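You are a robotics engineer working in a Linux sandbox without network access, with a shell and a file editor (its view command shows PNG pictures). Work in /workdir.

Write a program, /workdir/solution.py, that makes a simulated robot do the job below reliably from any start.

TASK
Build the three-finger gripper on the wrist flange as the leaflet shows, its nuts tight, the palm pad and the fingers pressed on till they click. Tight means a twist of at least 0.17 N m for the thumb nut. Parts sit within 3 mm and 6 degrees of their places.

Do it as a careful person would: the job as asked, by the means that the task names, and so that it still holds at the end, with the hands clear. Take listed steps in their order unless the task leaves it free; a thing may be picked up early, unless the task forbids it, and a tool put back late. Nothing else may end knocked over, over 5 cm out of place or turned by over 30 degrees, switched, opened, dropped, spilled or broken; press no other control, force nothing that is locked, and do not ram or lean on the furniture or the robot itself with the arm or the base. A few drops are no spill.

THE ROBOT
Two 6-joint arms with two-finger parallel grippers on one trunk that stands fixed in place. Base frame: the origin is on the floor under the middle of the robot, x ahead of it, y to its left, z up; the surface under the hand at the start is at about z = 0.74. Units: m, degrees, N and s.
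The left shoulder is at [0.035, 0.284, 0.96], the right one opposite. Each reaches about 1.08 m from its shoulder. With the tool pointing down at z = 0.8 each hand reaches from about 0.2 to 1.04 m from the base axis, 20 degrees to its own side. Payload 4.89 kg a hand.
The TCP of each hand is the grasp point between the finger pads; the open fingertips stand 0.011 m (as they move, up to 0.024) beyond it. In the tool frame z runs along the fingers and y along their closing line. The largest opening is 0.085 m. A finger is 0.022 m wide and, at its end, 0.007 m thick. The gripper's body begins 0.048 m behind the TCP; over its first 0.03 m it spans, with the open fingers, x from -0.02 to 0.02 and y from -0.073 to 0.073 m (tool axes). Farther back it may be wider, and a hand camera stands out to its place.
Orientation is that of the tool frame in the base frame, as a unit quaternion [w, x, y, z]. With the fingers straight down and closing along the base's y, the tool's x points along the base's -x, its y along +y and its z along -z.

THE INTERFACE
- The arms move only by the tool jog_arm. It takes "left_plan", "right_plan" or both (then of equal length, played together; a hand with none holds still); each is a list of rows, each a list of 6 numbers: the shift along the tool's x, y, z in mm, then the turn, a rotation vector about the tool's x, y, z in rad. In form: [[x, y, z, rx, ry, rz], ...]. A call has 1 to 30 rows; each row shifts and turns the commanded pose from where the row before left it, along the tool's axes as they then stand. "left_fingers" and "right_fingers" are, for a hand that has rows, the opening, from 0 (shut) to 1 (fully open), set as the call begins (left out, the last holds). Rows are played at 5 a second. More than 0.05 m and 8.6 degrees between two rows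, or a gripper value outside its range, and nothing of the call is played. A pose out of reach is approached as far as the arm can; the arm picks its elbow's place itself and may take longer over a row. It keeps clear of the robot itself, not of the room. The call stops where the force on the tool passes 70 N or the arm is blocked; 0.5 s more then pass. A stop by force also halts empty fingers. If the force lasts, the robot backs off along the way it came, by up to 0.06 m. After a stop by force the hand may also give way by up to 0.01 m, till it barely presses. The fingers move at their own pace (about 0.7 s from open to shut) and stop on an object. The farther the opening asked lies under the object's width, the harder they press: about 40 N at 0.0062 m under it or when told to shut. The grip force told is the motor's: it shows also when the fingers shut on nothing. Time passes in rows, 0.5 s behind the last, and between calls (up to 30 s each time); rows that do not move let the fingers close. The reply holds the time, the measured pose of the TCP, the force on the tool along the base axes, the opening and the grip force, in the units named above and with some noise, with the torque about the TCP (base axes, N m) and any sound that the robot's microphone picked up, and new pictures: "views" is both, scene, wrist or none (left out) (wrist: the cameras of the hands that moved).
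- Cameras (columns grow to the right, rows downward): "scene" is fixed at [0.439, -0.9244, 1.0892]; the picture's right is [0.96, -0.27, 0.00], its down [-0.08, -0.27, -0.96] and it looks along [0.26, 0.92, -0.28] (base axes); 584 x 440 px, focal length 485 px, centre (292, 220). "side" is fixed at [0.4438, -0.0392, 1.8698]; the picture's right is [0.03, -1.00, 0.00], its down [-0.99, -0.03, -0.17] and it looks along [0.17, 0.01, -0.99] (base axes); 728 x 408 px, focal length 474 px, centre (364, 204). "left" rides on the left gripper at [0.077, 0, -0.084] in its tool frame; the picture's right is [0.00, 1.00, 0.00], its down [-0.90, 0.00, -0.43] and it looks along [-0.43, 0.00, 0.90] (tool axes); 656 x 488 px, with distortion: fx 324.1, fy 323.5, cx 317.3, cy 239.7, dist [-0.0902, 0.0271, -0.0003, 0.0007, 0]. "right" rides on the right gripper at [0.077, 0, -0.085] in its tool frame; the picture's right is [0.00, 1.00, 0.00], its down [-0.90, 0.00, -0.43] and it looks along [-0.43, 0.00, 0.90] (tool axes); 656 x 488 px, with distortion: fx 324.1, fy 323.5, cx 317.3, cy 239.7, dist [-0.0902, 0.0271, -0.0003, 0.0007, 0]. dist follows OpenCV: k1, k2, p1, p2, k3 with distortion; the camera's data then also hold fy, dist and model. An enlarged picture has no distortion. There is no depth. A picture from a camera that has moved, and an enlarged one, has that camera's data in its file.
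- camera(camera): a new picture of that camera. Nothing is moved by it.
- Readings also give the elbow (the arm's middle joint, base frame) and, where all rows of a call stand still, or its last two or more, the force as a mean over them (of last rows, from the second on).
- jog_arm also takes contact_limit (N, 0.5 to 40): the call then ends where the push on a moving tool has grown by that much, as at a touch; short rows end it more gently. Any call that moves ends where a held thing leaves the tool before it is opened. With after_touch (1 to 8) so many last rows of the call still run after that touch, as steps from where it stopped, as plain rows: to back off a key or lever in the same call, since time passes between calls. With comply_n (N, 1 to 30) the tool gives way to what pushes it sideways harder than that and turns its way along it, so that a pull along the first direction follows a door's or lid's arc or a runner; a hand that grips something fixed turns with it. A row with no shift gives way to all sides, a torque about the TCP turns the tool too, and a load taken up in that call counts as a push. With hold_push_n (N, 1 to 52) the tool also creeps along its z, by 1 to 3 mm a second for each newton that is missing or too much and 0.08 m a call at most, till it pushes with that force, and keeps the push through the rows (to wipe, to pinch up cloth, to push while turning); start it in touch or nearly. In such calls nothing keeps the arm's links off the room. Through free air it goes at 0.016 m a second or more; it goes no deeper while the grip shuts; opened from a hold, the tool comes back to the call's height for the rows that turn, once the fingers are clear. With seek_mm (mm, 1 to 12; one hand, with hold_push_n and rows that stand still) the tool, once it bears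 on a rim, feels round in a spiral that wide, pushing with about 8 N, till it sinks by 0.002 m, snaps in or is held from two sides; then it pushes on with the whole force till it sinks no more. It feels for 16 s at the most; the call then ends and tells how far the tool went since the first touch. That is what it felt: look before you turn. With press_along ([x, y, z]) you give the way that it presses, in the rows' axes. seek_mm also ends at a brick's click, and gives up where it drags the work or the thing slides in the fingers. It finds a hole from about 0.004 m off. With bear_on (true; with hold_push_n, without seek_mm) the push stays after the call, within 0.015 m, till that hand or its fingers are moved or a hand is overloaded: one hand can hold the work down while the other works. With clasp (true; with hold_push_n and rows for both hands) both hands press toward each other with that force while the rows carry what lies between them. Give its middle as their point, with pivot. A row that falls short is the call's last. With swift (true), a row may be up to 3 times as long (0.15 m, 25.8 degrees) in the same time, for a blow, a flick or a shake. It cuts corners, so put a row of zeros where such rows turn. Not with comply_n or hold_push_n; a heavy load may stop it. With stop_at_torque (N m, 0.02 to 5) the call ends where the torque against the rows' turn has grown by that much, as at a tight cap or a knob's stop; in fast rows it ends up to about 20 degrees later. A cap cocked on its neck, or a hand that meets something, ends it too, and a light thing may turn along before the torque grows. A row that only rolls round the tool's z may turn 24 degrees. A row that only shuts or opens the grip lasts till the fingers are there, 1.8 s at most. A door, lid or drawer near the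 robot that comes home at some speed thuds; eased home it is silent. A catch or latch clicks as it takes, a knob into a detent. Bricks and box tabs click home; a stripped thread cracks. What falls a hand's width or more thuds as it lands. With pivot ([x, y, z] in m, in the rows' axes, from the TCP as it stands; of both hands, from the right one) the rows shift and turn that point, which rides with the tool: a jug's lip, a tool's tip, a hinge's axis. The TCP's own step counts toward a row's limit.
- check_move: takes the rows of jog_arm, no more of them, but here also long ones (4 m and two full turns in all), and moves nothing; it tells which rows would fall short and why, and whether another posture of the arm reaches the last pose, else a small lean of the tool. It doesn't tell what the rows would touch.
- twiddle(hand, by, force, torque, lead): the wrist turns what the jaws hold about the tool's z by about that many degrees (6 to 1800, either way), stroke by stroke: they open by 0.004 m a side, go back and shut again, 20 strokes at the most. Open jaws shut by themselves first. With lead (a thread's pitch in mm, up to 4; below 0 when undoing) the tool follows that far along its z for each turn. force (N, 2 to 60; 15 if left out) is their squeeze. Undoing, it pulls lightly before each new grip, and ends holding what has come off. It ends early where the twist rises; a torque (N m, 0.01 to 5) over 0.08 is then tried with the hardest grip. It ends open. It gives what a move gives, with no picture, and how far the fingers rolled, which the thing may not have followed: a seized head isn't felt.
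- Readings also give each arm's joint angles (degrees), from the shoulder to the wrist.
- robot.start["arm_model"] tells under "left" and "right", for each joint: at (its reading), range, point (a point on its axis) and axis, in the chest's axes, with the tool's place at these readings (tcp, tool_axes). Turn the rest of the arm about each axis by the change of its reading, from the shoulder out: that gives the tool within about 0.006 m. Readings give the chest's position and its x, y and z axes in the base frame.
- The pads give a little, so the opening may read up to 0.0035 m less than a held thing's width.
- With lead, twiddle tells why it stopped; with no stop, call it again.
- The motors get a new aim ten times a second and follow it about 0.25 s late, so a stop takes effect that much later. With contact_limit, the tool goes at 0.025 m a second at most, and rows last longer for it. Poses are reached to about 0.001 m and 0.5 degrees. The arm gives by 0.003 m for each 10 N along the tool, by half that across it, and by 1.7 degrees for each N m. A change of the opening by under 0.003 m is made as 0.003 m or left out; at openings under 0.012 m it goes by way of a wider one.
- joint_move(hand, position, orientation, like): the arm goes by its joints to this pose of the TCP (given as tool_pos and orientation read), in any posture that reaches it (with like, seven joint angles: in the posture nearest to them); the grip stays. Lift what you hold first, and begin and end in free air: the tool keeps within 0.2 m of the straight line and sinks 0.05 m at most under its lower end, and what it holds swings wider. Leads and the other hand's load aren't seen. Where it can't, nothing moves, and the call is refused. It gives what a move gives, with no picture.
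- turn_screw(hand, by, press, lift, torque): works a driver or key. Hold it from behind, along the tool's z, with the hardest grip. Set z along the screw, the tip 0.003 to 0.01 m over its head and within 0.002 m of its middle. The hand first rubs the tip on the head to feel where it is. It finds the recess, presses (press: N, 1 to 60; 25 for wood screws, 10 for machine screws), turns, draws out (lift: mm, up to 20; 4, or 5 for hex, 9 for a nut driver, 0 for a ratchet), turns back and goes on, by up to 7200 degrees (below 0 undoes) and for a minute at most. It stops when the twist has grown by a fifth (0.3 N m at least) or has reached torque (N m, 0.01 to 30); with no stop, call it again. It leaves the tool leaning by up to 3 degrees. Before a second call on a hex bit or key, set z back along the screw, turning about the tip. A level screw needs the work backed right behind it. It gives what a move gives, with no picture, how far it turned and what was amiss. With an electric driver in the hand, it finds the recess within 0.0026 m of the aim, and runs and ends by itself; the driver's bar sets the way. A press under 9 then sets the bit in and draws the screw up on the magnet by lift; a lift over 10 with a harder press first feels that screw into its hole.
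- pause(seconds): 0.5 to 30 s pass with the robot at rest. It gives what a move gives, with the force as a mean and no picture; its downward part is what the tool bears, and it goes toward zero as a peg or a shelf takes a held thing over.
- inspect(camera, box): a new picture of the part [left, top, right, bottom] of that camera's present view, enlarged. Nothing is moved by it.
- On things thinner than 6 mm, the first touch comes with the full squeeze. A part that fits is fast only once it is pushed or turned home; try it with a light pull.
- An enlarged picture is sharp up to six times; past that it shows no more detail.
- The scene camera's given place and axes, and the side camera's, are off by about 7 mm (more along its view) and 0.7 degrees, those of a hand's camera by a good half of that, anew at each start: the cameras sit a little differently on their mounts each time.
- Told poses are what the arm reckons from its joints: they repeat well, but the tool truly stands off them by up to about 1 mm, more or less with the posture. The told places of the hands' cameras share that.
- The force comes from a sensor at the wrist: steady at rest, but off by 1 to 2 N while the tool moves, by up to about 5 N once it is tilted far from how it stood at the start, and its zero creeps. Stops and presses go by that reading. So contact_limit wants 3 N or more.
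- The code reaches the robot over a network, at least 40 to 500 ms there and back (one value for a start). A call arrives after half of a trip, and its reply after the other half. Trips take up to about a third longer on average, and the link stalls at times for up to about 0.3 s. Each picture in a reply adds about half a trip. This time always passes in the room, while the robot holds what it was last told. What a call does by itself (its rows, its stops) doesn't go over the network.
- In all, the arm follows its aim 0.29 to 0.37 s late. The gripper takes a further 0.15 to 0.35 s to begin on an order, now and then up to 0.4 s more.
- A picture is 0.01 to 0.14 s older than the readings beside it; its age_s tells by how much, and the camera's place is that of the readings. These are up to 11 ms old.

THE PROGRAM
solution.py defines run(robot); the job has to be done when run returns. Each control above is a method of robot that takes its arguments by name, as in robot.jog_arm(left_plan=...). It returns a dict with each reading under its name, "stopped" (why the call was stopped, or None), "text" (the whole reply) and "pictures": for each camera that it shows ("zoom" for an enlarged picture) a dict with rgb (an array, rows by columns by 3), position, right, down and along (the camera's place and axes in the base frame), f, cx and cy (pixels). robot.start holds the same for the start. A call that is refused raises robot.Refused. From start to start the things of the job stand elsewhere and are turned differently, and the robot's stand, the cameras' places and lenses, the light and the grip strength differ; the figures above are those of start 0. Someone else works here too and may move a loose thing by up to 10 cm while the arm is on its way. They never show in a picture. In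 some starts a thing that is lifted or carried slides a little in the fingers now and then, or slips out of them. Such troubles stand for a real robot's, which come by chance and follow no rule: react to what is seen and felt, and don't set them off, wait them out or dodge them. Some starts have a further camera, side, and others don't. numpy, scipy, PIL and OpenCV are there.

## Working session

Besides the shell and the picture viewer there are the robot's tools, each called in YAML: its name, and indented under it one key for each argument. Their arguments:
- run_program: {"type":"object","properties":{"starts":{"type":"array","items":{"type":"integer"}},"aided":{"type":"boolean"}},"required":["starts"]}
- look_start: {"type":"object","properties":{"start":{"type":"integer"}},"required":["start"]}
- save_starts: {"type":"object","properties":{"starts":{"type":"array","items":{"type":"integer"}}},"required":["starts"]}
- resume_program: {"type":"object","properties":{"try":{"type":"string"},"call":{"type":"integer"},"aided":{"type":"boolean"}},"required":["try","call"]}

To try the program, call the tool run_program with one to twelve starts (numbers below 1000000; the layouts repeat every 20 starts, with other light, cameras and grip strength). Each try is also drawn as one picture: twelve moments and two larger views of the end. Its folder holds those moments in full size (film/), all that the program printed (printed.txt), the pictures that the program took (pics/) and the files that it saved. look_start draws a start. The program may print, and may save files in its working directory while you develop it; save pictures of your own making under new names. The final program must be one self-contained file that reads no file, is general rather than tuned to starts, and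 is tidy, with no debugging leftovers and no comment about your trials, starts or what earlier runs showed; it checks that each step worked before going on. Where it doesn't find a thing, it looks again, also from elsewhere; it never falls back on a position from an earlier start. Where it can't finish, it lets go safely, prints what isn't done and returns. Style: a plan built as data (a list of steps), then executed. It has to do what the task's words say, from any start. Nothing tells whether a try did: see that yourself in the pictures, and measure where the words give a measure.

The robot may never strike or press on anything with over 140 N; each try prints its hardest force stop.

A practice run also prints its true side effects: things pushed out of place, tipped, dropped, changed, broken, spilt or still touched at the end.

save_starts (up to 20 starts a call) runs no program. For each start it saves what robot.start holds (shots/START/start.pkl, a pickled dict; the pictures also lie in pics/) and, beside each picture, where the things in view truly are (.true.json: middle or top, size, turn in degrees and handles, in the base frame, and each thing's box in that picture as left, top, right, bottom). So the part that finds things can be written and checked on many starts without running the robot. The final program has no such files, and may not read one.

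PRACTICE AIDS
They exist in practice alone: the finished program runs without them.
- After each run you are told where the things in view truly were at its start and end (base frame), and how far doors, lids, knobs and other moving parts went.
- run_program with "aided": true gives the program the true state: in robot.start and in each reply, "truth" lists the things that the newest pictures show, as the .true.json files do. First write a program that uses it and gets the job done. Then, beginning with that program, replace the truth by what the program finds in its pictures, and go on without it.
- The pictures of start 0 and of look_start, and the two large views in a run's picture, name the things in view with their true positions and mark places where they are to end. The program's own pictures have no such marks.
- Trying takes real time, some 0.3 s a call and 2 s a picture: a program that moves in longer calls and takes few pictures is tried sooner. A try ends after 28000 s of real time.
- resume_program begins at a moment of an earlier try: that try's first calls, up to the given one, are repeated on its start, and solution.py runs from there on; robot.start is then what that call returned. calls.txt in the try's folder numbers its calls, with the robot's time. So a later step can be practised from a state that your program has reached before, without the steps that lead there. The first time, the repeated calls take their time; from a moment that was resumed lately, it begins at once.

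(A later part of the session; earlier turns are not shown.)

```bash
cd /workdir && cat src/a_geometry.py src/b_shapes.py
```

```text
"""Builds the three-finger gripper on the wrist flange, in the leaflet's order.

Parts are found by fitting edge models to the hand cameras' pictures. Each one is taken with a grip that is checked
against everything round it (by way of a free spot on the bench where it first has to be turned), measured again in the
jaws just over its place, put in by feel, and checked. Shapes are written in mm; all else is in m, degrees and N.
"""
import heapq
import itertools
import math
from collections import Counter
from dataclasses import dataclass
from functools import cached_property, lru_cache

import cv2
import numpy as np
from scipy.ndimage import (binary_closing, binary_dilation, binary_erosion, binary_opening, distance_transform_edt,
                           find_objects, label)
from scipy.optimize import least_squares
from scipy.spatial.transform import Rotation
from scipy.stats import siegelslopes

MM = 0.001
X, Y, Z = np.eye(3)


class Trouble(Exception):
    """A try at a step went wrong; the step may be tried again."""


class GiveUp(Exception):
    """The job cannot be finished."""


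# ------------------------------------------------------------------------------------------------------- geometry

def unit(v):
    v = np.asarray(v, float)
    return v / np.maximum(np.linalg.norm(v, axis=-1, keepdims=True), 1e-12)


def length(v):
    return float(np.linalg.norm(v))


def wrap(angle, period=360):
    return (angle + period / 2) % period - period / 2


def pose(R, p):
    T = np.eye(4)
    T[:3, :3], T[:3, 3] = R, p
    return T


def frame(p=(0, 0, 0), rx=0, ry=0, rz=0):
    return pose(Rotation.from_euler("xyz", [rx, ry, rz], degrees=True).as_matrix(), p)


def twist(v):
    """The pose for a shift v[:3] and a rotation vector v[3:]."""
    return pose(cv2.Rodrigues(np.array(v[3:], float))[0], v[:3])


def untwist(T):
    return np.r_[T[:3, 3], Rotation.from_matrix(T[:3, :3]).as_rotvec()]


def inv(T):
    return pose(T[:3, :3].T, -T[:3, :3].T @ T[:3, 3])


def carry(T, points):
    return np.asarray(points, float) @ T[:3, :3].T + T[:3, 3]


def shifted(T, by):
    return pose(T[:3, :3], T[:3, 3] + by)


def apart(A, B):
    """Distance and angle between two poses."""
    d = untwist(inv(A) @ B)
    return length(d[:3]), math.degrees(length(d[3:]))


def angle(a, b):
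    return math.degrees(math.acos(max(-1.0, min(1.0, float(a @ b)))))


def bearing(v):
    return math.degrees(math.atan2(v[1], v[0]))


def swing(a, b):
    """The shortest turn that takes direction a to direction b, as a rotation vector."""
    axis = np.cross(a, b)
    return math.radians(angle(a, b)) * (unit(axis) if length(axis) > 1e-9 else unit(np.cross(a, a[[1, 2, 0]] + X)))


def turned(T, rotvec, about):
    """T turned about a point, in the base frame."""
    return twist(np.r_[about, rotvec]) @ shifted(T, -np.asarray(about))


def level(T, z):
    """T set upright at height z."""
    return frame((T[0, 3], T[1, 3], z), rz=bearing(T[:3, 0]))


DOWN = frame(ry=180)


# --------------------------------------------------------------------------------------------------------- shapes

@dataclass
class Piece:
    """Edges from a to b with the normals of their two faces; a convex solid also has its bounding planes."""
    a: np.ndarray
    b: np.ndarray
    na: np.ndarray
    nb: np.ndarray
    planes: np.ndarray = None

    def moved(self, T):
        R, planes = T[:3, :3], None
        if self.planes is not None:
            normals = self.planes[:, :3] @ R.T
            planes = np.c_[normals, self.planes[:, 3] + normals @ T[:3, 3]]
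        return Piece(carry(T, self.a), carry(T, self.b), self.na @ R.T, self.nb @ R.T, planes)


def circle(r, z, n=32, at=(0, 0)):
    a = np.arange(n) * 2 * np.pi / n
    return np.c_[at[0] + r * np.cos(a), at[1] + r * np.sin(a), np.full(n, float(z))]


def rectangle(sx, sy, z, r=0, at=(0, 0)):
    return np.array([[at[0] + i * (sx / 2 - r) + r * math.cos(a), at[1] + j * (sy / 2 - r) + r * math.sin(a), z]
                     for k, (i, j) in enumerate([(1, 1), (-1, 1), (-1, -1), (1, -1)])
                     for a in (np.radians(90 * k + np.linspace(0, 90, 5)) if r else [0])])


def blunt_triangle(flat, corner):
    h = (2 * flat - corner) / math.sqrt(3)
    return np.concatenate([carry(frame(rz=a), [[corner, -h, 0], [corner, h, 0]]) for a in (0, 120, 240)])


def inset(outline, by, z):
    """A convex outline drawn in on all sides, at height z."""
    xy = np.array(outline, float)[:, :2]
    n = unit(np.roll(xy, -1, 0) - xy)[:, ::-1] * [-1, 1]
    n *= np.sign(np.sum(n * (xy.mean(0) - xy)))
    m = np.roll(n, 1, 0)
    return np.c_[xy + by * (n + m) / (1 + np.sum(n * m, 1))[:, None], np.full(len(xy), float(z))]


def loft(rings):
    """The convex solid through rings of equally many points."""
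    def flat(*arrays):
        return np.concatenate([a.reshape(-1, 3) for a in arrays])
    V = np.array(rings, float)
    W, middle = np.roll(V, -1, 1), flat(V).mean(0)
    sides = unit(np.cross(W[1:] - V[:-1], V[1:] - W[:-1]))
    sides *= np.sign(np.sum(sides * ((V[1:] + W[:-1]) / 2 - middle), -1))[..., None]
    caps = unit(np.cross(V, W).sum(1))[[0, -1]]
    caps *= np.sign(np.sum(caps * (V[[0, -1]].mean(1) - middle), -1))[:, None]
    faces = np.concatenate([np.broadcast_to(caps[0], V[:1].shape), sides, np.broadcast_to(caps[1], V[:1].shape)])
    normals = flat(sides, caps)
    return Piece(flat(V, V[:-1]), flat(W, V[1:]), flat(faces[:-1], sides), flat(faces[1:], np.roll(sides, 1, 1)),
                 np.c_[normals, np.max(flat(V) @ normals.T, 0)])


def mark(ring, normal=Z):
    """A closed line on a face: a hole's rim, a label's border."""
    normals = np.tile(normal, (len(ring), 1))
    return Piece(ring, np.roll(ring, -1, 0), normals, normals)


def chamfered(z0, z1, low, high):
    return [(low, z0)] * bool(low) + [(0, z0 + low), (0, z1 - high)] + [(high, z1)] * bool(high)


def cylinder(r, z0, z1, low=0, high=0, at=(0, 0)):
    return loft([circle(r - c, z, 96 if r > 30 else 32, at) for c, z in chamfered(z0, z1, low, high)])


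def block(sx, sy, z0, z1, r=0, low=0, high=0, at=(0, 0)):
    return loft([rectangle(sx - 2 * c, sy - 2 * c, z, r and r - c, at) for c, z in chamfered(z0, z1, low, high)])


def prism(outline, z0, z1, high=0):
    return loft([inset(outline, c, z) for c, z in chamfered(z0, z1, 0, high)])


def thrice(*pieces):
    return [p.moved(frame(rz=a)) for a in (0, 120, 240) for p in pieces]


class Shape:
    """Points along a thing's edges, for finding it in pictures, and its solids, for what it hides."""

    def __init__(self, pieces, step=1.0):
        a, b, na, nb = (np.concatenate([getattr(p, key) for p in pieces]) for key in ("a", "b", "na", "nb"))
        drawn = np.concatenate([np.full(len(p.a), p.planes is None) for p in pieces])
        size = np.linalg.norm(b - a, axis=1)
        counts = np.where(size > 0.3, np.maximum(np.round(size / step), 1), 0).astype(int)
        i = np.repeat(np.arange(len(a)), counts)
        along = np.concatenate([(np.arange(n) + 0.5) / n for n in counts if n])
        self.points = (a[i] + along[:, None] * (b - a)[i]) * MM
        self.tangents, self.na, self.nb = unit(b - a)[i], na[i], nb[i]
        self.sharp = (drawn | (np.sum(na * nb, 1) < 0.87))[i]
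        self.probes = self.points + (1.1 * MM * na * drawn[:, None])[i]      # a hole's inner rim lies under the face
        self.solids = [(p.planes[:, :3], p.planes[:, 3] * MM, p.a.mean(0) * MM,
                        np.linalg.norm(p.a - p.a.mean(0), axis=1).max() * MM) for p in pieces if p.planes is not None]
        self.corners = a * MM
        self.middle = (self.corners.min(0) + self.corners.max(0)) / 2
        self.radius = np.linalg.norm(self.corners - self.middle, axis=1).max()

    def hides(self, points, eye, grow=-0.05 * MM):
        """Which of the points the solids hide from the eye."""
        hidden, sight = np.zeros(len(points), bool), eye - points
        towards = unit(sight)
        for normals, offsets, centre, radius in self.solids:
            rel = centre - points
            near = np.sum(rel * rel, 1) - np.sum(rel * towards, 1) ** 2 < (radius + abs(grow)) ** 2
            k = np.flatnonzero(near & ~hidden)
            if len(k):
                rate = sight[k] @ normals.T
                cross = (offsets + grow - points[k] @ normals.T) / np.where(abs(rate) < 1e-12, 1e-12, rate)
                hidden[k] = np.where(rate < 0, cross, 0).max(1) < np.where(rate >= 0, cross, 1).min(1)
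        return hidden

    def depth(self, points):
        """How deep the points lie in the solids; below zero outside."""
        return np.max([(offsets - points @ normals.T).min(1) for normals, offsets, _, _ in self.solids], 0)

    def seen(self, eye, most=None):
        """The indices of the edge points that show from the eye: creases and outlines."""
        sight = eye - self.points
        a, b = np.sum(sight * self.na, 1) > 0, np.sum(sight * self.nb, 1) > 0
        k = np.flatnonzero(np.where(self.sharp, a | b, a != b))
        if most and len(k) > most:
            k = k[np.linspace(0, len(k) - 1, most).astype(int)]
        return k[~self.hides(self.probes[k], eye)]

    @lru_cache(maxsize=None)
    def cloud(self, spacing=2.5 * MM):
        """Points that stand for the thing in checks for room."""
        points = [self.points]
        for normals, offsets, centre, radius in self.solids:
            cell = max(2 * spacing, radius / 16)
            grid = centre + np.reshape(np.meshgrid(*[np.arange(-radius, radius, cell)] * 3), (3, -1)).T
            heights = grid @ normals.T - offsets
            face, height = heights.argmax(1), heights.max(1)
            points.append((grid - height[:, None] * normals[face])[(height <= 0) & (height > -cell)])
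        points = np.concatenate(points)
        return points[np.unique(np.round(points / spacing), axis=0, return_index=True)[1]]


def cam_slot(half, z):
    """The outline of one of the cam disc's spiral slots."""
    a = np.radians(np.linspace(-36.5, 22.3, 12))
    line = (26 + 9.1 * a)[:, None] * np.c_[np.cos(a), np.sin(a)]
    t = unit(np.gradient(line, axis=0))
    n = t[:, ::-1] * [1, -1]
    arc = np.radians(np.arange(30, 180, 30))[:, None]
    ends = [line[k] + s * (half + 0.15) * (np.cos(arc) * n[k] + np.sin(arc) * t[k]) for k, s in ((-1, 1), (0, -1))]
    outline = np.concatenate([line + half * n, ends[0], (line - half * n)[::-1], ends[1]])
    return np.c_[outline, np.full(len(outline), z)]


def finger_pieces():
    side_on = [prism([(-10, 13), (10, 13), (12.9, 46.1), (-1, 44)], -8.55, 8.55),
               prism([(-1, 44), (12.9, 46.1), (-3, 80), (-9.95, 78)], -8.55, 8.55),
               prism([(-3, 50.7), (-10, 76.9), (-12.75, 76.15), (-5.75, 49.95)], -7.4, 7.4)]
    side_on += [mark(circle(3, s * 8.85, 16, at), s * Z) for s in (1, -1) for at in ((1, 20), (6, 45.1))]
    return [block(20, 21.5, 0, 13, 2)] + [p.moved(frame(rx=90)) for p in side_on]


STUD_CIRCLE = 48
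SHAPES = {
    "flange": Shape([block(155.3, 155.3, 0, 7.9, 8), cylinder(60.85, 7.9, 19.7), block(56.6, 38, 19.7, 27.6, 3, at=(12, 0)),
                     mark(rectangle(50.4, 32.4, 27.6, at=(12, 0))), mark(rectangle(11.1, 80.2, 7.9, at=(-70.1, 0)))]
                    + [cylinder(5.9, 7.9, 12.5, at=(i * 64, j * 64)) for i in (1, -1) for j in (1, -1)]
                    + thrice(cylinder(3.85, 19.7, 87.7, 0, 0.95, (-STUD_CIRCLE, 0))), 1.5),
    "servo": Shape([block(46, 28, 0, 28, 2.5, 0.4, 0.4, (12, 0)), cylinder(7, 28, 34, 0, 0.8),
                    prism(blunt_triangle(4.5, 6.25), 34, 43, 1), mark(rectangle(18, 22, 28, at=(22, 0)))]),
    "sleeve": Shape([cylinder(9, 0, 28, 0.45, 0.45), mark(circle(5.3, 28)), mark(circle(4.35, 27.1)),
                     mark(circle(5.3, 0), -Z)]),
    "guide": Shape([cylinder(61, 0, 5), mark(circle(7.9, 5))]
                   + thrice(cylinder(9.4, 5, 24, at=(-STUD_CIRCLE, 0)), mark(circle(4.5, 24, at=(-STUD_CIRCLE, 0))),
                            block(21, 21, 5, 11.6, at=(47.5, 0)),
                            *[block(21, 5.5, 5, 24.3, 0, 0, 1.4, (47.5, s * 13.25)) for s in (1, -1)]), 1.5),
    "cam": Shape([cylinder(35.1, 0, 5.8), cylinder(10.95, 5.8, 16.95), mark(inset(blunt_triangle(4.75, 6.55), 0, 16.95))]
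                 + thrice(mark(cam_slot(4.4, 5.8)), mark(cam_slot(3.4, 4.8)))),
    "slider": Shape([block(38, 20, 0, 12, 2, 0.7, 0.5, (-3, 0)), block(14, 16, 12, 19.7, 0, 0, 0.8),
                     prism([(-4.5, -3.45), (4.5, -5.45), (4.5, 5.45), (-4.5, 3.45)], 19.7, 32.1, 1.2),
                     cylinder(3, -5, 0, 1, 0, (-15, 0))]),
    "cover": Shape([cylinder(61, 0, 5.3), cylinder(10, 5.3, 20.6, 0, 1.2)]
                   + thrice(mark(circle(4.65, 5.3, at=(-STUD_CIRCLE, 0))), mark(rectangle(25.35, 17.9, 5.3, at=(40.65, 0)))),
                   1.5),
    "nut": Shape([cylinder(11.6, 7, 18), cylinder(7.7, 0, 7), mark(circle(4.65, 18)), mark(circle(4.65, 0), -Z)]),
    "pad": Shape([cylinder(15.5, 0, 14.7, 0, 1.5)]),
    "finger": Shape(finger_pieces()),
    "rack": Shape([block(112, 182, 0, 9, 5)] + [mark(circle(4.1, 9, 16, (-38, y))) for y in (-58, 0, 58)]
                  + [cylinder(2.6, 9, 21, at=(33, y)) for y in (-58, 0, 58)], 2),
    "leaflet": Shape([prism([(0, 0), (240, 0), (146, 262)], -210, 210).moved(frame(rx=90)),
                      mark(rectangle(200, 404, 0, at=(108, 0))).moved(frame(ry=-60.9))], 4),
}


def fingertip(gap):
    """How far the fingertips stand beyond the TCP at this opening."""
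    return math.sqrt(0.0575 ** 2 - (gap / 2 - 0.0057) ** 2) - 0.033


@lru_cache(maxsize=None)
def hand_boxes(gap_mm):
    """The robot's hand as boxes (middle, half size) in the tool frame: first the jaws, then the rest."""
    g, tip = gap_mm / 2, fingertip(gap_mm * MM) / MM
    jaw = [(-11, 11, g, g + 7.5, tip - 38, tip), (-11, 11, g + 7, g + 14.5, tip - 38, tip - 5),
           (-14, 14, g, g + 24, tip - 50, tip - 27), (-14, 14, g, g + 32, tip - 62, tip - 40),
           (-20, 20, min(g, 9), g + 16, -50, tip - 38), (-14, 14, 12, max(g + 34, 64), -95, tip - 58)]
    spans = jaw + [(a, b, -d, -c, e, f) for a, b, c, d, e, f in jaw]
    spans += [(-21, 21, -43, 43, -100, -48), (-39, 39, -43, 43, -160, -78), (30, 100, -17, 17, -125, -80)]
    spans = np.reshape(spans, (-1, 3, 2)) * MM
    return spans.mean(2), (spans[..., 1] - spans[..., 0]) / 2


@lru_cache(maxsize=None)
def jaws_shape(gap_mm):
    middles, halves = (a[:12] / MM for a in hand_boxes(gap_mm))
    return Shape([block(2 * h[0], 2 * h[1], c[2] - h[2], c[2] + h[2], at=c[:2]) for c, h in zip(middles, halves)], 20)


@dataclass(eq=False)
class Thing:
    """A thing in the room and its pose."""
    kind: str
    T: np.ndarray
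    score: float = 0.0

    @property
    def shape(self):
        return SHAPES[self.kind]

    @property
    def middle(self):
        return carry(self.T, self.shape.middle)

    def cloud(self):
        return carry(self.T, self.shape.cloud())


def resting(kind, rx=0, ry=0):
    """A pose in which the thing lies on a level top, with its middle over the origin."""
    shape, T = SHAPES[kind], frame(rx=rx, ry=ry)
    return shifted(T, -np.r_[carry(T, shape.middle)[:2], carry(T, shape.corners)[:, 2].min()])


BENCH = 0.74
PERIOD = {"sleeve": 0, "nut": 0, "pad": 0, "guide": 120, "cam": 120, "cover": 120}     # turns that change nothing
RESTS = {kind: [resting(kind, *turn) for turn in turns] for kind, turns in {
    "flange": [(0,)], "rack": [(0,)], "guide": [(0,)], "cam": [(0,)], "cover": [(0,)],
    "servo": [(0,), (90,), (-90,), (0, 90), (0, -90)],
    "sleeve": [(0,), (90,)], "nut": [(0,), (180,), (90,)], "pad": [(0,), (90,)],
    "slider": [(34.6,), (-34.6,), (0, 9.4), (90,), (-90,), (0, 90), (0, -90)],
    "finger": [(91.8,), (-91.8,), (0,)]}.items()}

USUAL_RESTS = {"slider": 5, "finger": 2}        # how many of these occur without a fall
```

```bash
cd /workdir && cat src/c_vision.py
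```

```text
# --------------------------------------------------------------------------------------------------------- vision

def camera_pose(picture):
    return pose(Rotation.from_matrix(np.c_[picture["right"], picture["down"], picture["along"]]).as_matrix(),
                picture["position"])


def direction_field(image):
    """For each pixel, the direction across its edge as (cos, sin) of the doubled angle; short where there is none."""
    gx, gy = (cv2.Sobel(image, cv2.CV_32F, *d, scale=1 / 8) for d in ((1, 0), (0, 1)))
    xx, yy, xy = ((a * b).sum(2) for a, b in ((gx, gx), (gy, gy), (gx, gy)))
    return np.dstack([xx - yy, 2 * xy]) / (xx + yy + 0.25 ** 2)[..., None]


def doubled(normals):
    return np.c_[normals[:, 0] ** 2 - normals[:, 1] ** 2, 2 * normals[:, 0] * normals[:, 1]]


def sample(image, uv):
    uv = uv.astype(np.float32)
    return cv2.remap(image, uv[..., 0], uv[..., 1], cv2.INTER_LINEAR, borderMode=cv2.BORDER_REPLICATE)


class View:
    """An enlarged picture from a hand's camera."""

    def __init__(self, picture, arm):
        self.arm, self.tool, self.jaws = arm, arm.T, jaws_shape(round(arm.gap / MM))
        self.rgb, self.f, self.centre = picture["rgb"], picture["f"], np.array([picture["cx"], picture["cy"]]) - 0.5
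        self.image = cv2.GaussianBlur(np.sqrt(self.rgb.astype(np.float32) + 4), (0, 0), 0.8)
        self.size = np.array(self.rgb.shape[1::-1])

    @property
    def T(self):
        return self.tool @ self.arm.camera

    @cached_property
    def field(self):
        return direction_field(self.image)

    @cached_property
    def raw_tints(self):
        r, g, b = np.moveaxis(2 * np.log(self.image), 2, 0)
        return np.dstack([r - g, g - b, (r + g + b) / 3])

    @cached_property
    def tints(self):
        """Redness, yellowness and lightness of each pixel, against the bench's grey."""
        tints = self.raw_tints - np.r_[self.arm.grey, 0].astype(np.float32)
        grey = (abs(tints[..., :2]).max(2) < 0.08) & (tints[..., 2] > math.log(45))
        tints[..., 2] -= np.median(tints[grey, 2]) if grey.any() else math.log(120)
        return tints

    def coloured(self, kind):
        return COLOURS[kind](*np.moveaxis(self.tints, 2, 0)).astype(np.float32)

    def pixels(self, points):
        local = carry(inv(self.T), points)
        return self.centre + self.f * local[..., :2] / np.maximum(local[..., 2:], MM)

    def covers(self, points, margin=4):
        uv = self.pixels(points)
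        return ((uv > margin) & (uv < self.size - 1 - margin)).all(-1)

    def on_level(self, uv, z):
        """Where the rays through these pixels meet a level plane."""
        rays = np.c_[(uv - self.centre) / self.f, np.ones(len(uv))] @ self.T[:3, :3].T
        return self.T[:3, 3] + rays * (z - self.T[2, 3]) / np.minimum(rays[:, 2:], -0.3)

    def pixel_size(self, point):
        return carry(inv(self.T), point)[2] / self.f

    def hidden(self, points, things):
        """Which of the points lie outside the picture, or behind the jaws or one of the things."""
        eye = self.T[:3, 3]
        hidden = ~self.covers(points)
        for shape, T, grow in [(self.jaws, self.tool, 0.7 * MM)] + [(t.shape, t.T, 0.1 * MM) for t in things]:
            rel = carry(T, shape.middle) - points
            k = np.flatnonzero(~hidden & (np.linalg.norm(np.cross(rel, unit(eye - points)), axis=1) < shape.radius + MM))
            if len(k):
                hidden[k] = shape.hides(carry(inv(T), points[k]), carry(inv(T), eye), grow)
        return hidden

    def edges_of(self, things, others=(), most=600):
        """The things' edge points that should show here, their tangents, and what share of the edges that is."""
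        points, tangents, total = [], [], 0
        for thing in things:
            k = thing.shape.seen(carry(inv(thing.T), self.T[:3, 3]), most)
            p = carry(thing.T, thing.shape.points[k])
            show = ~self.hidden(p, [t for t in [*things, *others] if t is not thing])
            points.append(p[show])
            tangents.append(thing.shape.tangents[k[show]] @ thing.T[:3, :3].T)
            total += len(k)
        return np.concatenate(points), np.concatenate(tangents), sum(map(len, points)) / max(total, 1)

    def across(self, points, tangents):
        """The points' pixels and the directions across their edges."""
        uv = self.pixels(points)
        return uv, unit(self.pixels(points + 1e-4 * tangents) - uv)[:, ::-1] * [-1, 1]

    def match(self, points, tangents, blur):
        """For each edge point: pixels to the picture's edge, how sure that is, and pixels gained for a shift of it."""
        uv, normals = self.across(points, tangents)
        steps = np.arange(-int(3 * blur) - 4, int(3 * blur) + 5)
        lines = uv[:, None] + steps[:, None] * normals[:, None]
        profile = sum(sample(self.image, lines + side * normals[:, None, ::-1] * [1, -1]) for side in (-2, 0, 2)) / 3
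        slope = np.linalg.norm(profile[:, 2:] - profile[:, :-2], axis=2) / 2
        before, at, after = slope[:, :-2], slope[:, 1:-1], slope[:, 2:]
        peak = (at > before) & (at >= after) & (at > 0.05)
        offset = steps[2:-2] + peak * (before - after) / 2 / np.minimum(before - 2 * at + after, -1e-6)
        weight = peak * at ** 2 / (at ** 2 + 0.15 ** 2) * np.exp(-0.5 * (offset / blur) ** 2)
        depth = carry(inv(self.T), points)[:, 2:]
        gain = np.c_[self.f * normals, -np.sum(normals * (uv - self.centre), 1)] / depth @ self.T[:3, :3].T
        return (weight * offset).sum(1) / (weight.sum(1) + 1e-9), weight.max(1), gain


def fit(views, things, spread, reach, others=(), axes=None, most=600):
    """Moves the things as one till their edges lie on the pictures'. Returns the move and a score from 0 to 1.

    spread tells how far they are likely to be off along (mm) and about (degrees) the axes; reach is the search width.
    """
    middle = things[0].middle
    axes = pose(np.eye(3) if axes is None else axes[:3, :3], middle)
    prior = np.diag((np.array(spread) * np.repeat([MM, math.radians(1)], 3)) ** -2.0)
    others = [t for t in others if t not in things]
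    views = [v for v in views if v.covers(middle, -things[0].shape.radius / v.pixel_size(middle))]
    move, score = np.eye(4), 0.0
    for widths in (reach * np.array([1, 1, 0.7, 0.5, 0.35]), reach * np.array([0.25, 0.17, 0.1, 0.05, 0, 0])):
        moved = [Thing(t.kind, move @ t.T) for t in things]
        edges = [(v, *v.edges_of(moved, others, most)[:2]) for v in views]
        edges = [(v, carry(inv(move), p), t @ move[:3, :3]) for v, p, t in edges if len(p) > 12]
        if not edges:
            return np.eye(4), 0.0
        for width in widths:
            H, b, sure = prior.copy(), -prior @ untwist(inv(axes) @ move @ axes), []
            for view, points, tangents in edges:
                size = view.pixel_size(middle)
                blur, points = max(width / size, 1, 0.15 * MM / size), carry(move, points)
                offset, weight, gain = view.match(points, tangents @ move[:3, :3].T, blur)
                J = np.c_[gain @ axes[:3, :3], np.cross(points - middle, gain) @ axes[:3, :3]]
                sure.append(weight)
                weight = weight / (weight + 0.3) / blur ** 2 * min(0.3, 60 / len(points))
                H, b = H + J.T @ (J * weight[:, None]), b + J.T @ (weight * offset)
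            move, score = axes @ twist(np.linalg.solve(H, b)) @ inv(axes) @ move, np.concatenate(sure).mean()
    return move, score


def refitted(views, thing, spread, reach, others=(), axes=None, most=600):
    move, score = fit(views, [thing], spread, reach, others, axes, most)
    return Thing(thing.kind, move @ thing.T, score)


def calibrate(arm, views, flange):
    """Finds the camera's true place on the hand from views of the flange; returns the flange as this arm sees it."""
    for reach in (6 * MM, 1.5 * MM):
        fits = [(v, refitted([v], flange, (10, 10, 10, 2, 2, 2), reach, most=1500)) for v in views]
        best = max(seen.score for _, seen in fits)
        fits = [(v.tool, inv(v.T) @ seen.T) for v, seen in fits if seen.score > 0.75 * best]
        if best < 0.35 or len(fits) < 4:
            raise Trouble("the flange does not show well enough to calibrate the camera")
        disc = frame((0, 0, 20 * MM))

        def errors(x):
            camera, T = arm.camera @ twist(x[:6]), flange.T @ twist(x[6:])
            off = [untwist(inv(T @ disc) @ tool @ camera @ seen @ disc) / [4e-4, 4e-4, 4e-4, 3e-3, 3e-3, 2e-3]
                   for tool, seen in fits]
            return np.r_[np.ravel(off), x[:6] / 0.01, T[2, :2] / 2e-3, (T[2, 3] - BENCH) / 1e-3]
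        x = least_squares(errors, np.zeros(12), loss="soft_l1", x_scale=1e-3).x
        arm.camera, flange = arm.camera @ twist(x[:6]), Thing("flange", flange.T @ twist(x[6:]), best)
    return flange


COLOURS = {
    "flange": lambda red, yellow, light: light > 0.15,
    "cover": lambda red, yellow, light: light > 0.1,
    "finger": lambda red, yellow, light: (light > 0.2) & (abs(red) < 0.3) & (abs(yellow) < 0.3),
    "sleeve": lambda red, yellow, light: (abs(red) < 0.3) & (abs(yellow) < 0.3),
    "servo": lambda red, yellow, light: light < -0.25,
    "pad": lambda red, yellow, light: light < -0.2,
    "guide": lambda red, yellow, light: (red < -0.2) & (yellow < -0.2),
    "slider": lambda red, yellow, light: (red > 0.45) & (yellow < 0.45),
    "cam": lambda red, yellow, light: yellow > 0.55,
    "nut": lambda red, yellow, light: yellow > 0.55,
    "rack": lambda red, yellow, light: (red > 0.1) & (yellow > 0.15),
}


def turns_of(kind, rest, step):
    period = PERIOD.get(kind, 360) if abs(rest[2, 2]) > 0.99 else 360
    return np.arange(0, period or 1, step)


@lru_cache(maxsize=None)
def stencils(kind, which):
    """A resting thing's edges from above at each turn, as kernels; with their height and the size of their cells."""
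    shape, rest = SHAPES[kind], RESTS[kind][which]
    k = shape.seen(carry(inv(rest), 2 * Z))
    points, tangents = carry(rest, shape.points[k]), shape.tangents[k] @ rest[:3, :3].T
    heights = points[:, 2]
    height = max(heights, key=lambda z: np.sum(abs(heights - z) < 3 * MM) + z)
    keep = (abs(heights - height) < 12 * MM) & (abs(tangents[:, 2]) < 0.8)
    cell = max(1.2 * MM, shape.radius / 22)
    n, kernels = int(shape.radius / cell) + 1, []
    for turn in turns_of(kind, rest, 7.5):
        R, kernel = frame(rz=turn)[:3, :3], np.zeros((2 * n + 1, 2 * n + 1, 2), np.float32)
        i, j = np.round(points[keep] @ R[:2].T / cell).astype(int).T + n
        np.add.at(kernel, (j, i), -doubled(unit(tangents[keep] @ R[:2].T)) / keep.sum())
        kernels.append(kernel)
    return height, cell, kernels


def likely_places(view, kind, which):
    """The places on the bench where this view has the outline and colour of such a thing, with their scores."""
    height, cell, kernels = stencils(kind, which)
    corners = view.on_level(view.size * np.array([[0, 0], [0, 1], [1, 0], [1, 1]]), BENCH + height)
    x, y = (np.arange(corners[:, i].min(), corners[:, i].max(), cell) for i in (0, 1))
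    grid = np.dstack([*np.meshgrid(x, y), np.full((len(y), len(x)), BENCH + height)])
    uv, inside, n = view.pixels(grid), view.covers(grid), len(kernels[0]) // 2
    soft = cv2.GaussianBlur(view.image, (0, 0), 0.5 * cell / view.pixel_size(grid[inside].mean(0)))
    field = direction_field(sample(soft, uv)) * inside[..., None]
    coloured = cv2.blur(sample(view.coloured(kind), uv) * inside, (n, n))
    busy = cv2.blur(np.linalg.norm(field, axis=2), (2 * n, 2 * n))
    score = np.zeros(inside.shape, np.float32)
    for rows, columns in find_objects(label((coloured > 0.12) & (busy > 0.03) & inside)[0]):
        box = tuple(slice(max(s.start - n, 0), s.stop + n) for s in (rows, columns))
        for kernel in kernels:
            match = sum(cv2.filter2D(field[box][..., c], -1, kernel[..., c], borderType=cv2.BORDER_CONSTANT) for c in (0, 1))
            score[box] = np.maximum(score[box], match * np.minimum(coloured[box] / 0.3, 1))
    peaks = (score == cv2.dilate(score, np.ones((n + 1, n + 1)))) & (score > 0.15) & inside
    return [(s, np.r_[p[:2], BENCH], view) for s, p in zip(score[peaks], grid[peaks])]


def likely_poses(view, kind, place, rests, count):
    """The ways of lying near this place that best explain the view."""
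    shape, size, found = SHAPES[kind], view.pixel_size(place), []
    cell = max(1.1 * MM, shape.radius / 32)
    field = cv2.GaussianBlur(view.field, (0, 0), cell / size)
    shifts = np.reshape(np.meshgrid(*[np.arange(-7, 8) * cell / size] * 2), (2, -1)).T
    for rest in (RESTS[kind][which] for which in rests):
        for turn in turns_of(kind, rest, 7.5):
            T = frame(place, rz=turn) @ rest
            k = shape.seen(carry(inv(T), view.T[:3, 3]), 200)
            uv, normals = view.across(carry(T, shape.points[k]), shape.tangents[k] @ T[:3, :3].T)
            scores = sample(field, uv + shifts[:, None]).reshape(len(shifts), -1) @ doubled(normals).ravel() / len(k)
            middle = carry(T, shape.middle)
            to = view.on_level(view.pixels(middle) + shifts[[scores.argmax()]], middle[2])[0]
            found.append(Thing(kind, shifted(T, to - middle), scores.max()))
    picked = []
    for thing in sorted(found, key=lambda t: -t.score):
        if len(picked) < count and all(apart(thing.T, t.T)[1] > 20 for t in picked):
            picked.append(thing)
    return picked


def edge_score(view, thing, others):
    """How much of the thing's edges the view bears out, and what share of them it should show."""
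    points, tangents, share = view.edges_of([thing], others, 400)
    if len(points) < 15:
        return 0.0, 0.0
    return view.match(points, tangents, max(1.2, 0.4 * MM / view.pixel_size(thing.middle)))[1].mean(), share


def rating(views, thing, others):
    """How well the views bear a thing out by its edges and its colour, from 0 to 1; None if they hardly show it."""
    found, cloud, others = [], thing.cloud(), [t for t in others if t is not thing]
    for view in views:
        if view.covers(cloud).any():
            edges, share = edge_score(view, thing, others)
            shown = cloud[~view.hidden(cloud, others)]
            if share > 0.3 and len(shown):
                found.append((edges, sample(view.coloured(thing.kind), view.pixels(shown)[None]).mean(), share))
    if found:
        edges, colour, _ = np.average(found, 0, np.array(found)[:, 2])
        return edges * min(1, 0.4 + 1.2 * colour)


def examined(view, thing, spread, others, axes=None, reach=3 * MM):
    """The thing as it fits one close view best, with its score."""
    seen = refitted([view], thing, spread, reach, others, axes)
    seen.score = edge_score(view, seen, [t for t in others if t is not thing])[0]
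    return seen


def laid_flat(thing):
    """The thing moved into the nearest pose in which it rests on the bare bench."""
    round_ = PERIOD.get(thing.kind) == 0
    up = thing.T[2, :3]
    rest = max(RESTS[thing.kind], key=lambda r: -abs(r[2, 2] - up[2]) if round_ else r[2, :3] @ up)
    if round_ and abs(rest[2, 2]) < 0.9:
        rest = rest @ frame(rz=bearing(rest[2, :3]) - bearing(up))
    T = turned(thing.T, swing(thing.T[:3, :3] @ rest[2, :3], Z), thing.middle)
    return Thing(thing.kind, shifted(T, (BENCH + rest[2, 3] - T[2, 3]) * Z), thing.score)


def find(views, kind, count, known, rests):
    """Up to count things of this kind in the views, apart from the known ones; the surest first."""
    radius, found, tried = SHAPES[kind].radius, [], []
    places = [place for view in views for which in rests for place in likely_places(view, kind, which)]
    for _, place, view in sorted(places, key=lambda p: -p[0]):
        sure = [t for t in found if t.score > 0.62]
        near = [v for p, v in tried if length(place - p) < radius / 2]
        if len(tried) >= 3 * count + 5 or view in near or len(near) > 1 \
                or any(length((t.middle - place)[:2]) < radius / 2 for t in sure) \
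                or view.hidden(place[None] + 14 * MM * Z, known)[0]:
            continue
        tried.append((place, view))
        guesses = [refitted([view], t, (4, 4, 1.5, 5, 5, 6), 3 * MM, known, most=300)
                   for t in likely_poses(view, kind, place, rests, 4)]
        for thing in sorted(guesses, key=lambda t: -t.score)[:2]:
            for reach in (5 * MM, 2 * MM):
                thing = refitted(views, thing, (4, 4, 4, 5, 5, 6), reach, known, most=300)
            thing.score = rating(views, thing, known) or 0
            found.append(thing)
    picked = []
    for thing in sorted(found, key=lambda t: -t.score):
        if thing.score > 0.3 and not any(overlap(thing, t) for t in known + picked):
            picked.append(thing)
    return picked


def overlap(a, b):
    """Whether two things would have to fill the same room."""
    if length(a.middle - b.middle) > a.shape.radius + b.shape.radius:
        return False
    inside = b.shape.depth(carry(inv(b.T), a.cloud()))
    return np.mean(inside > 2 * MM) > 0.05 or np.mean(inside > -1.5 * MM) > 0.3
```

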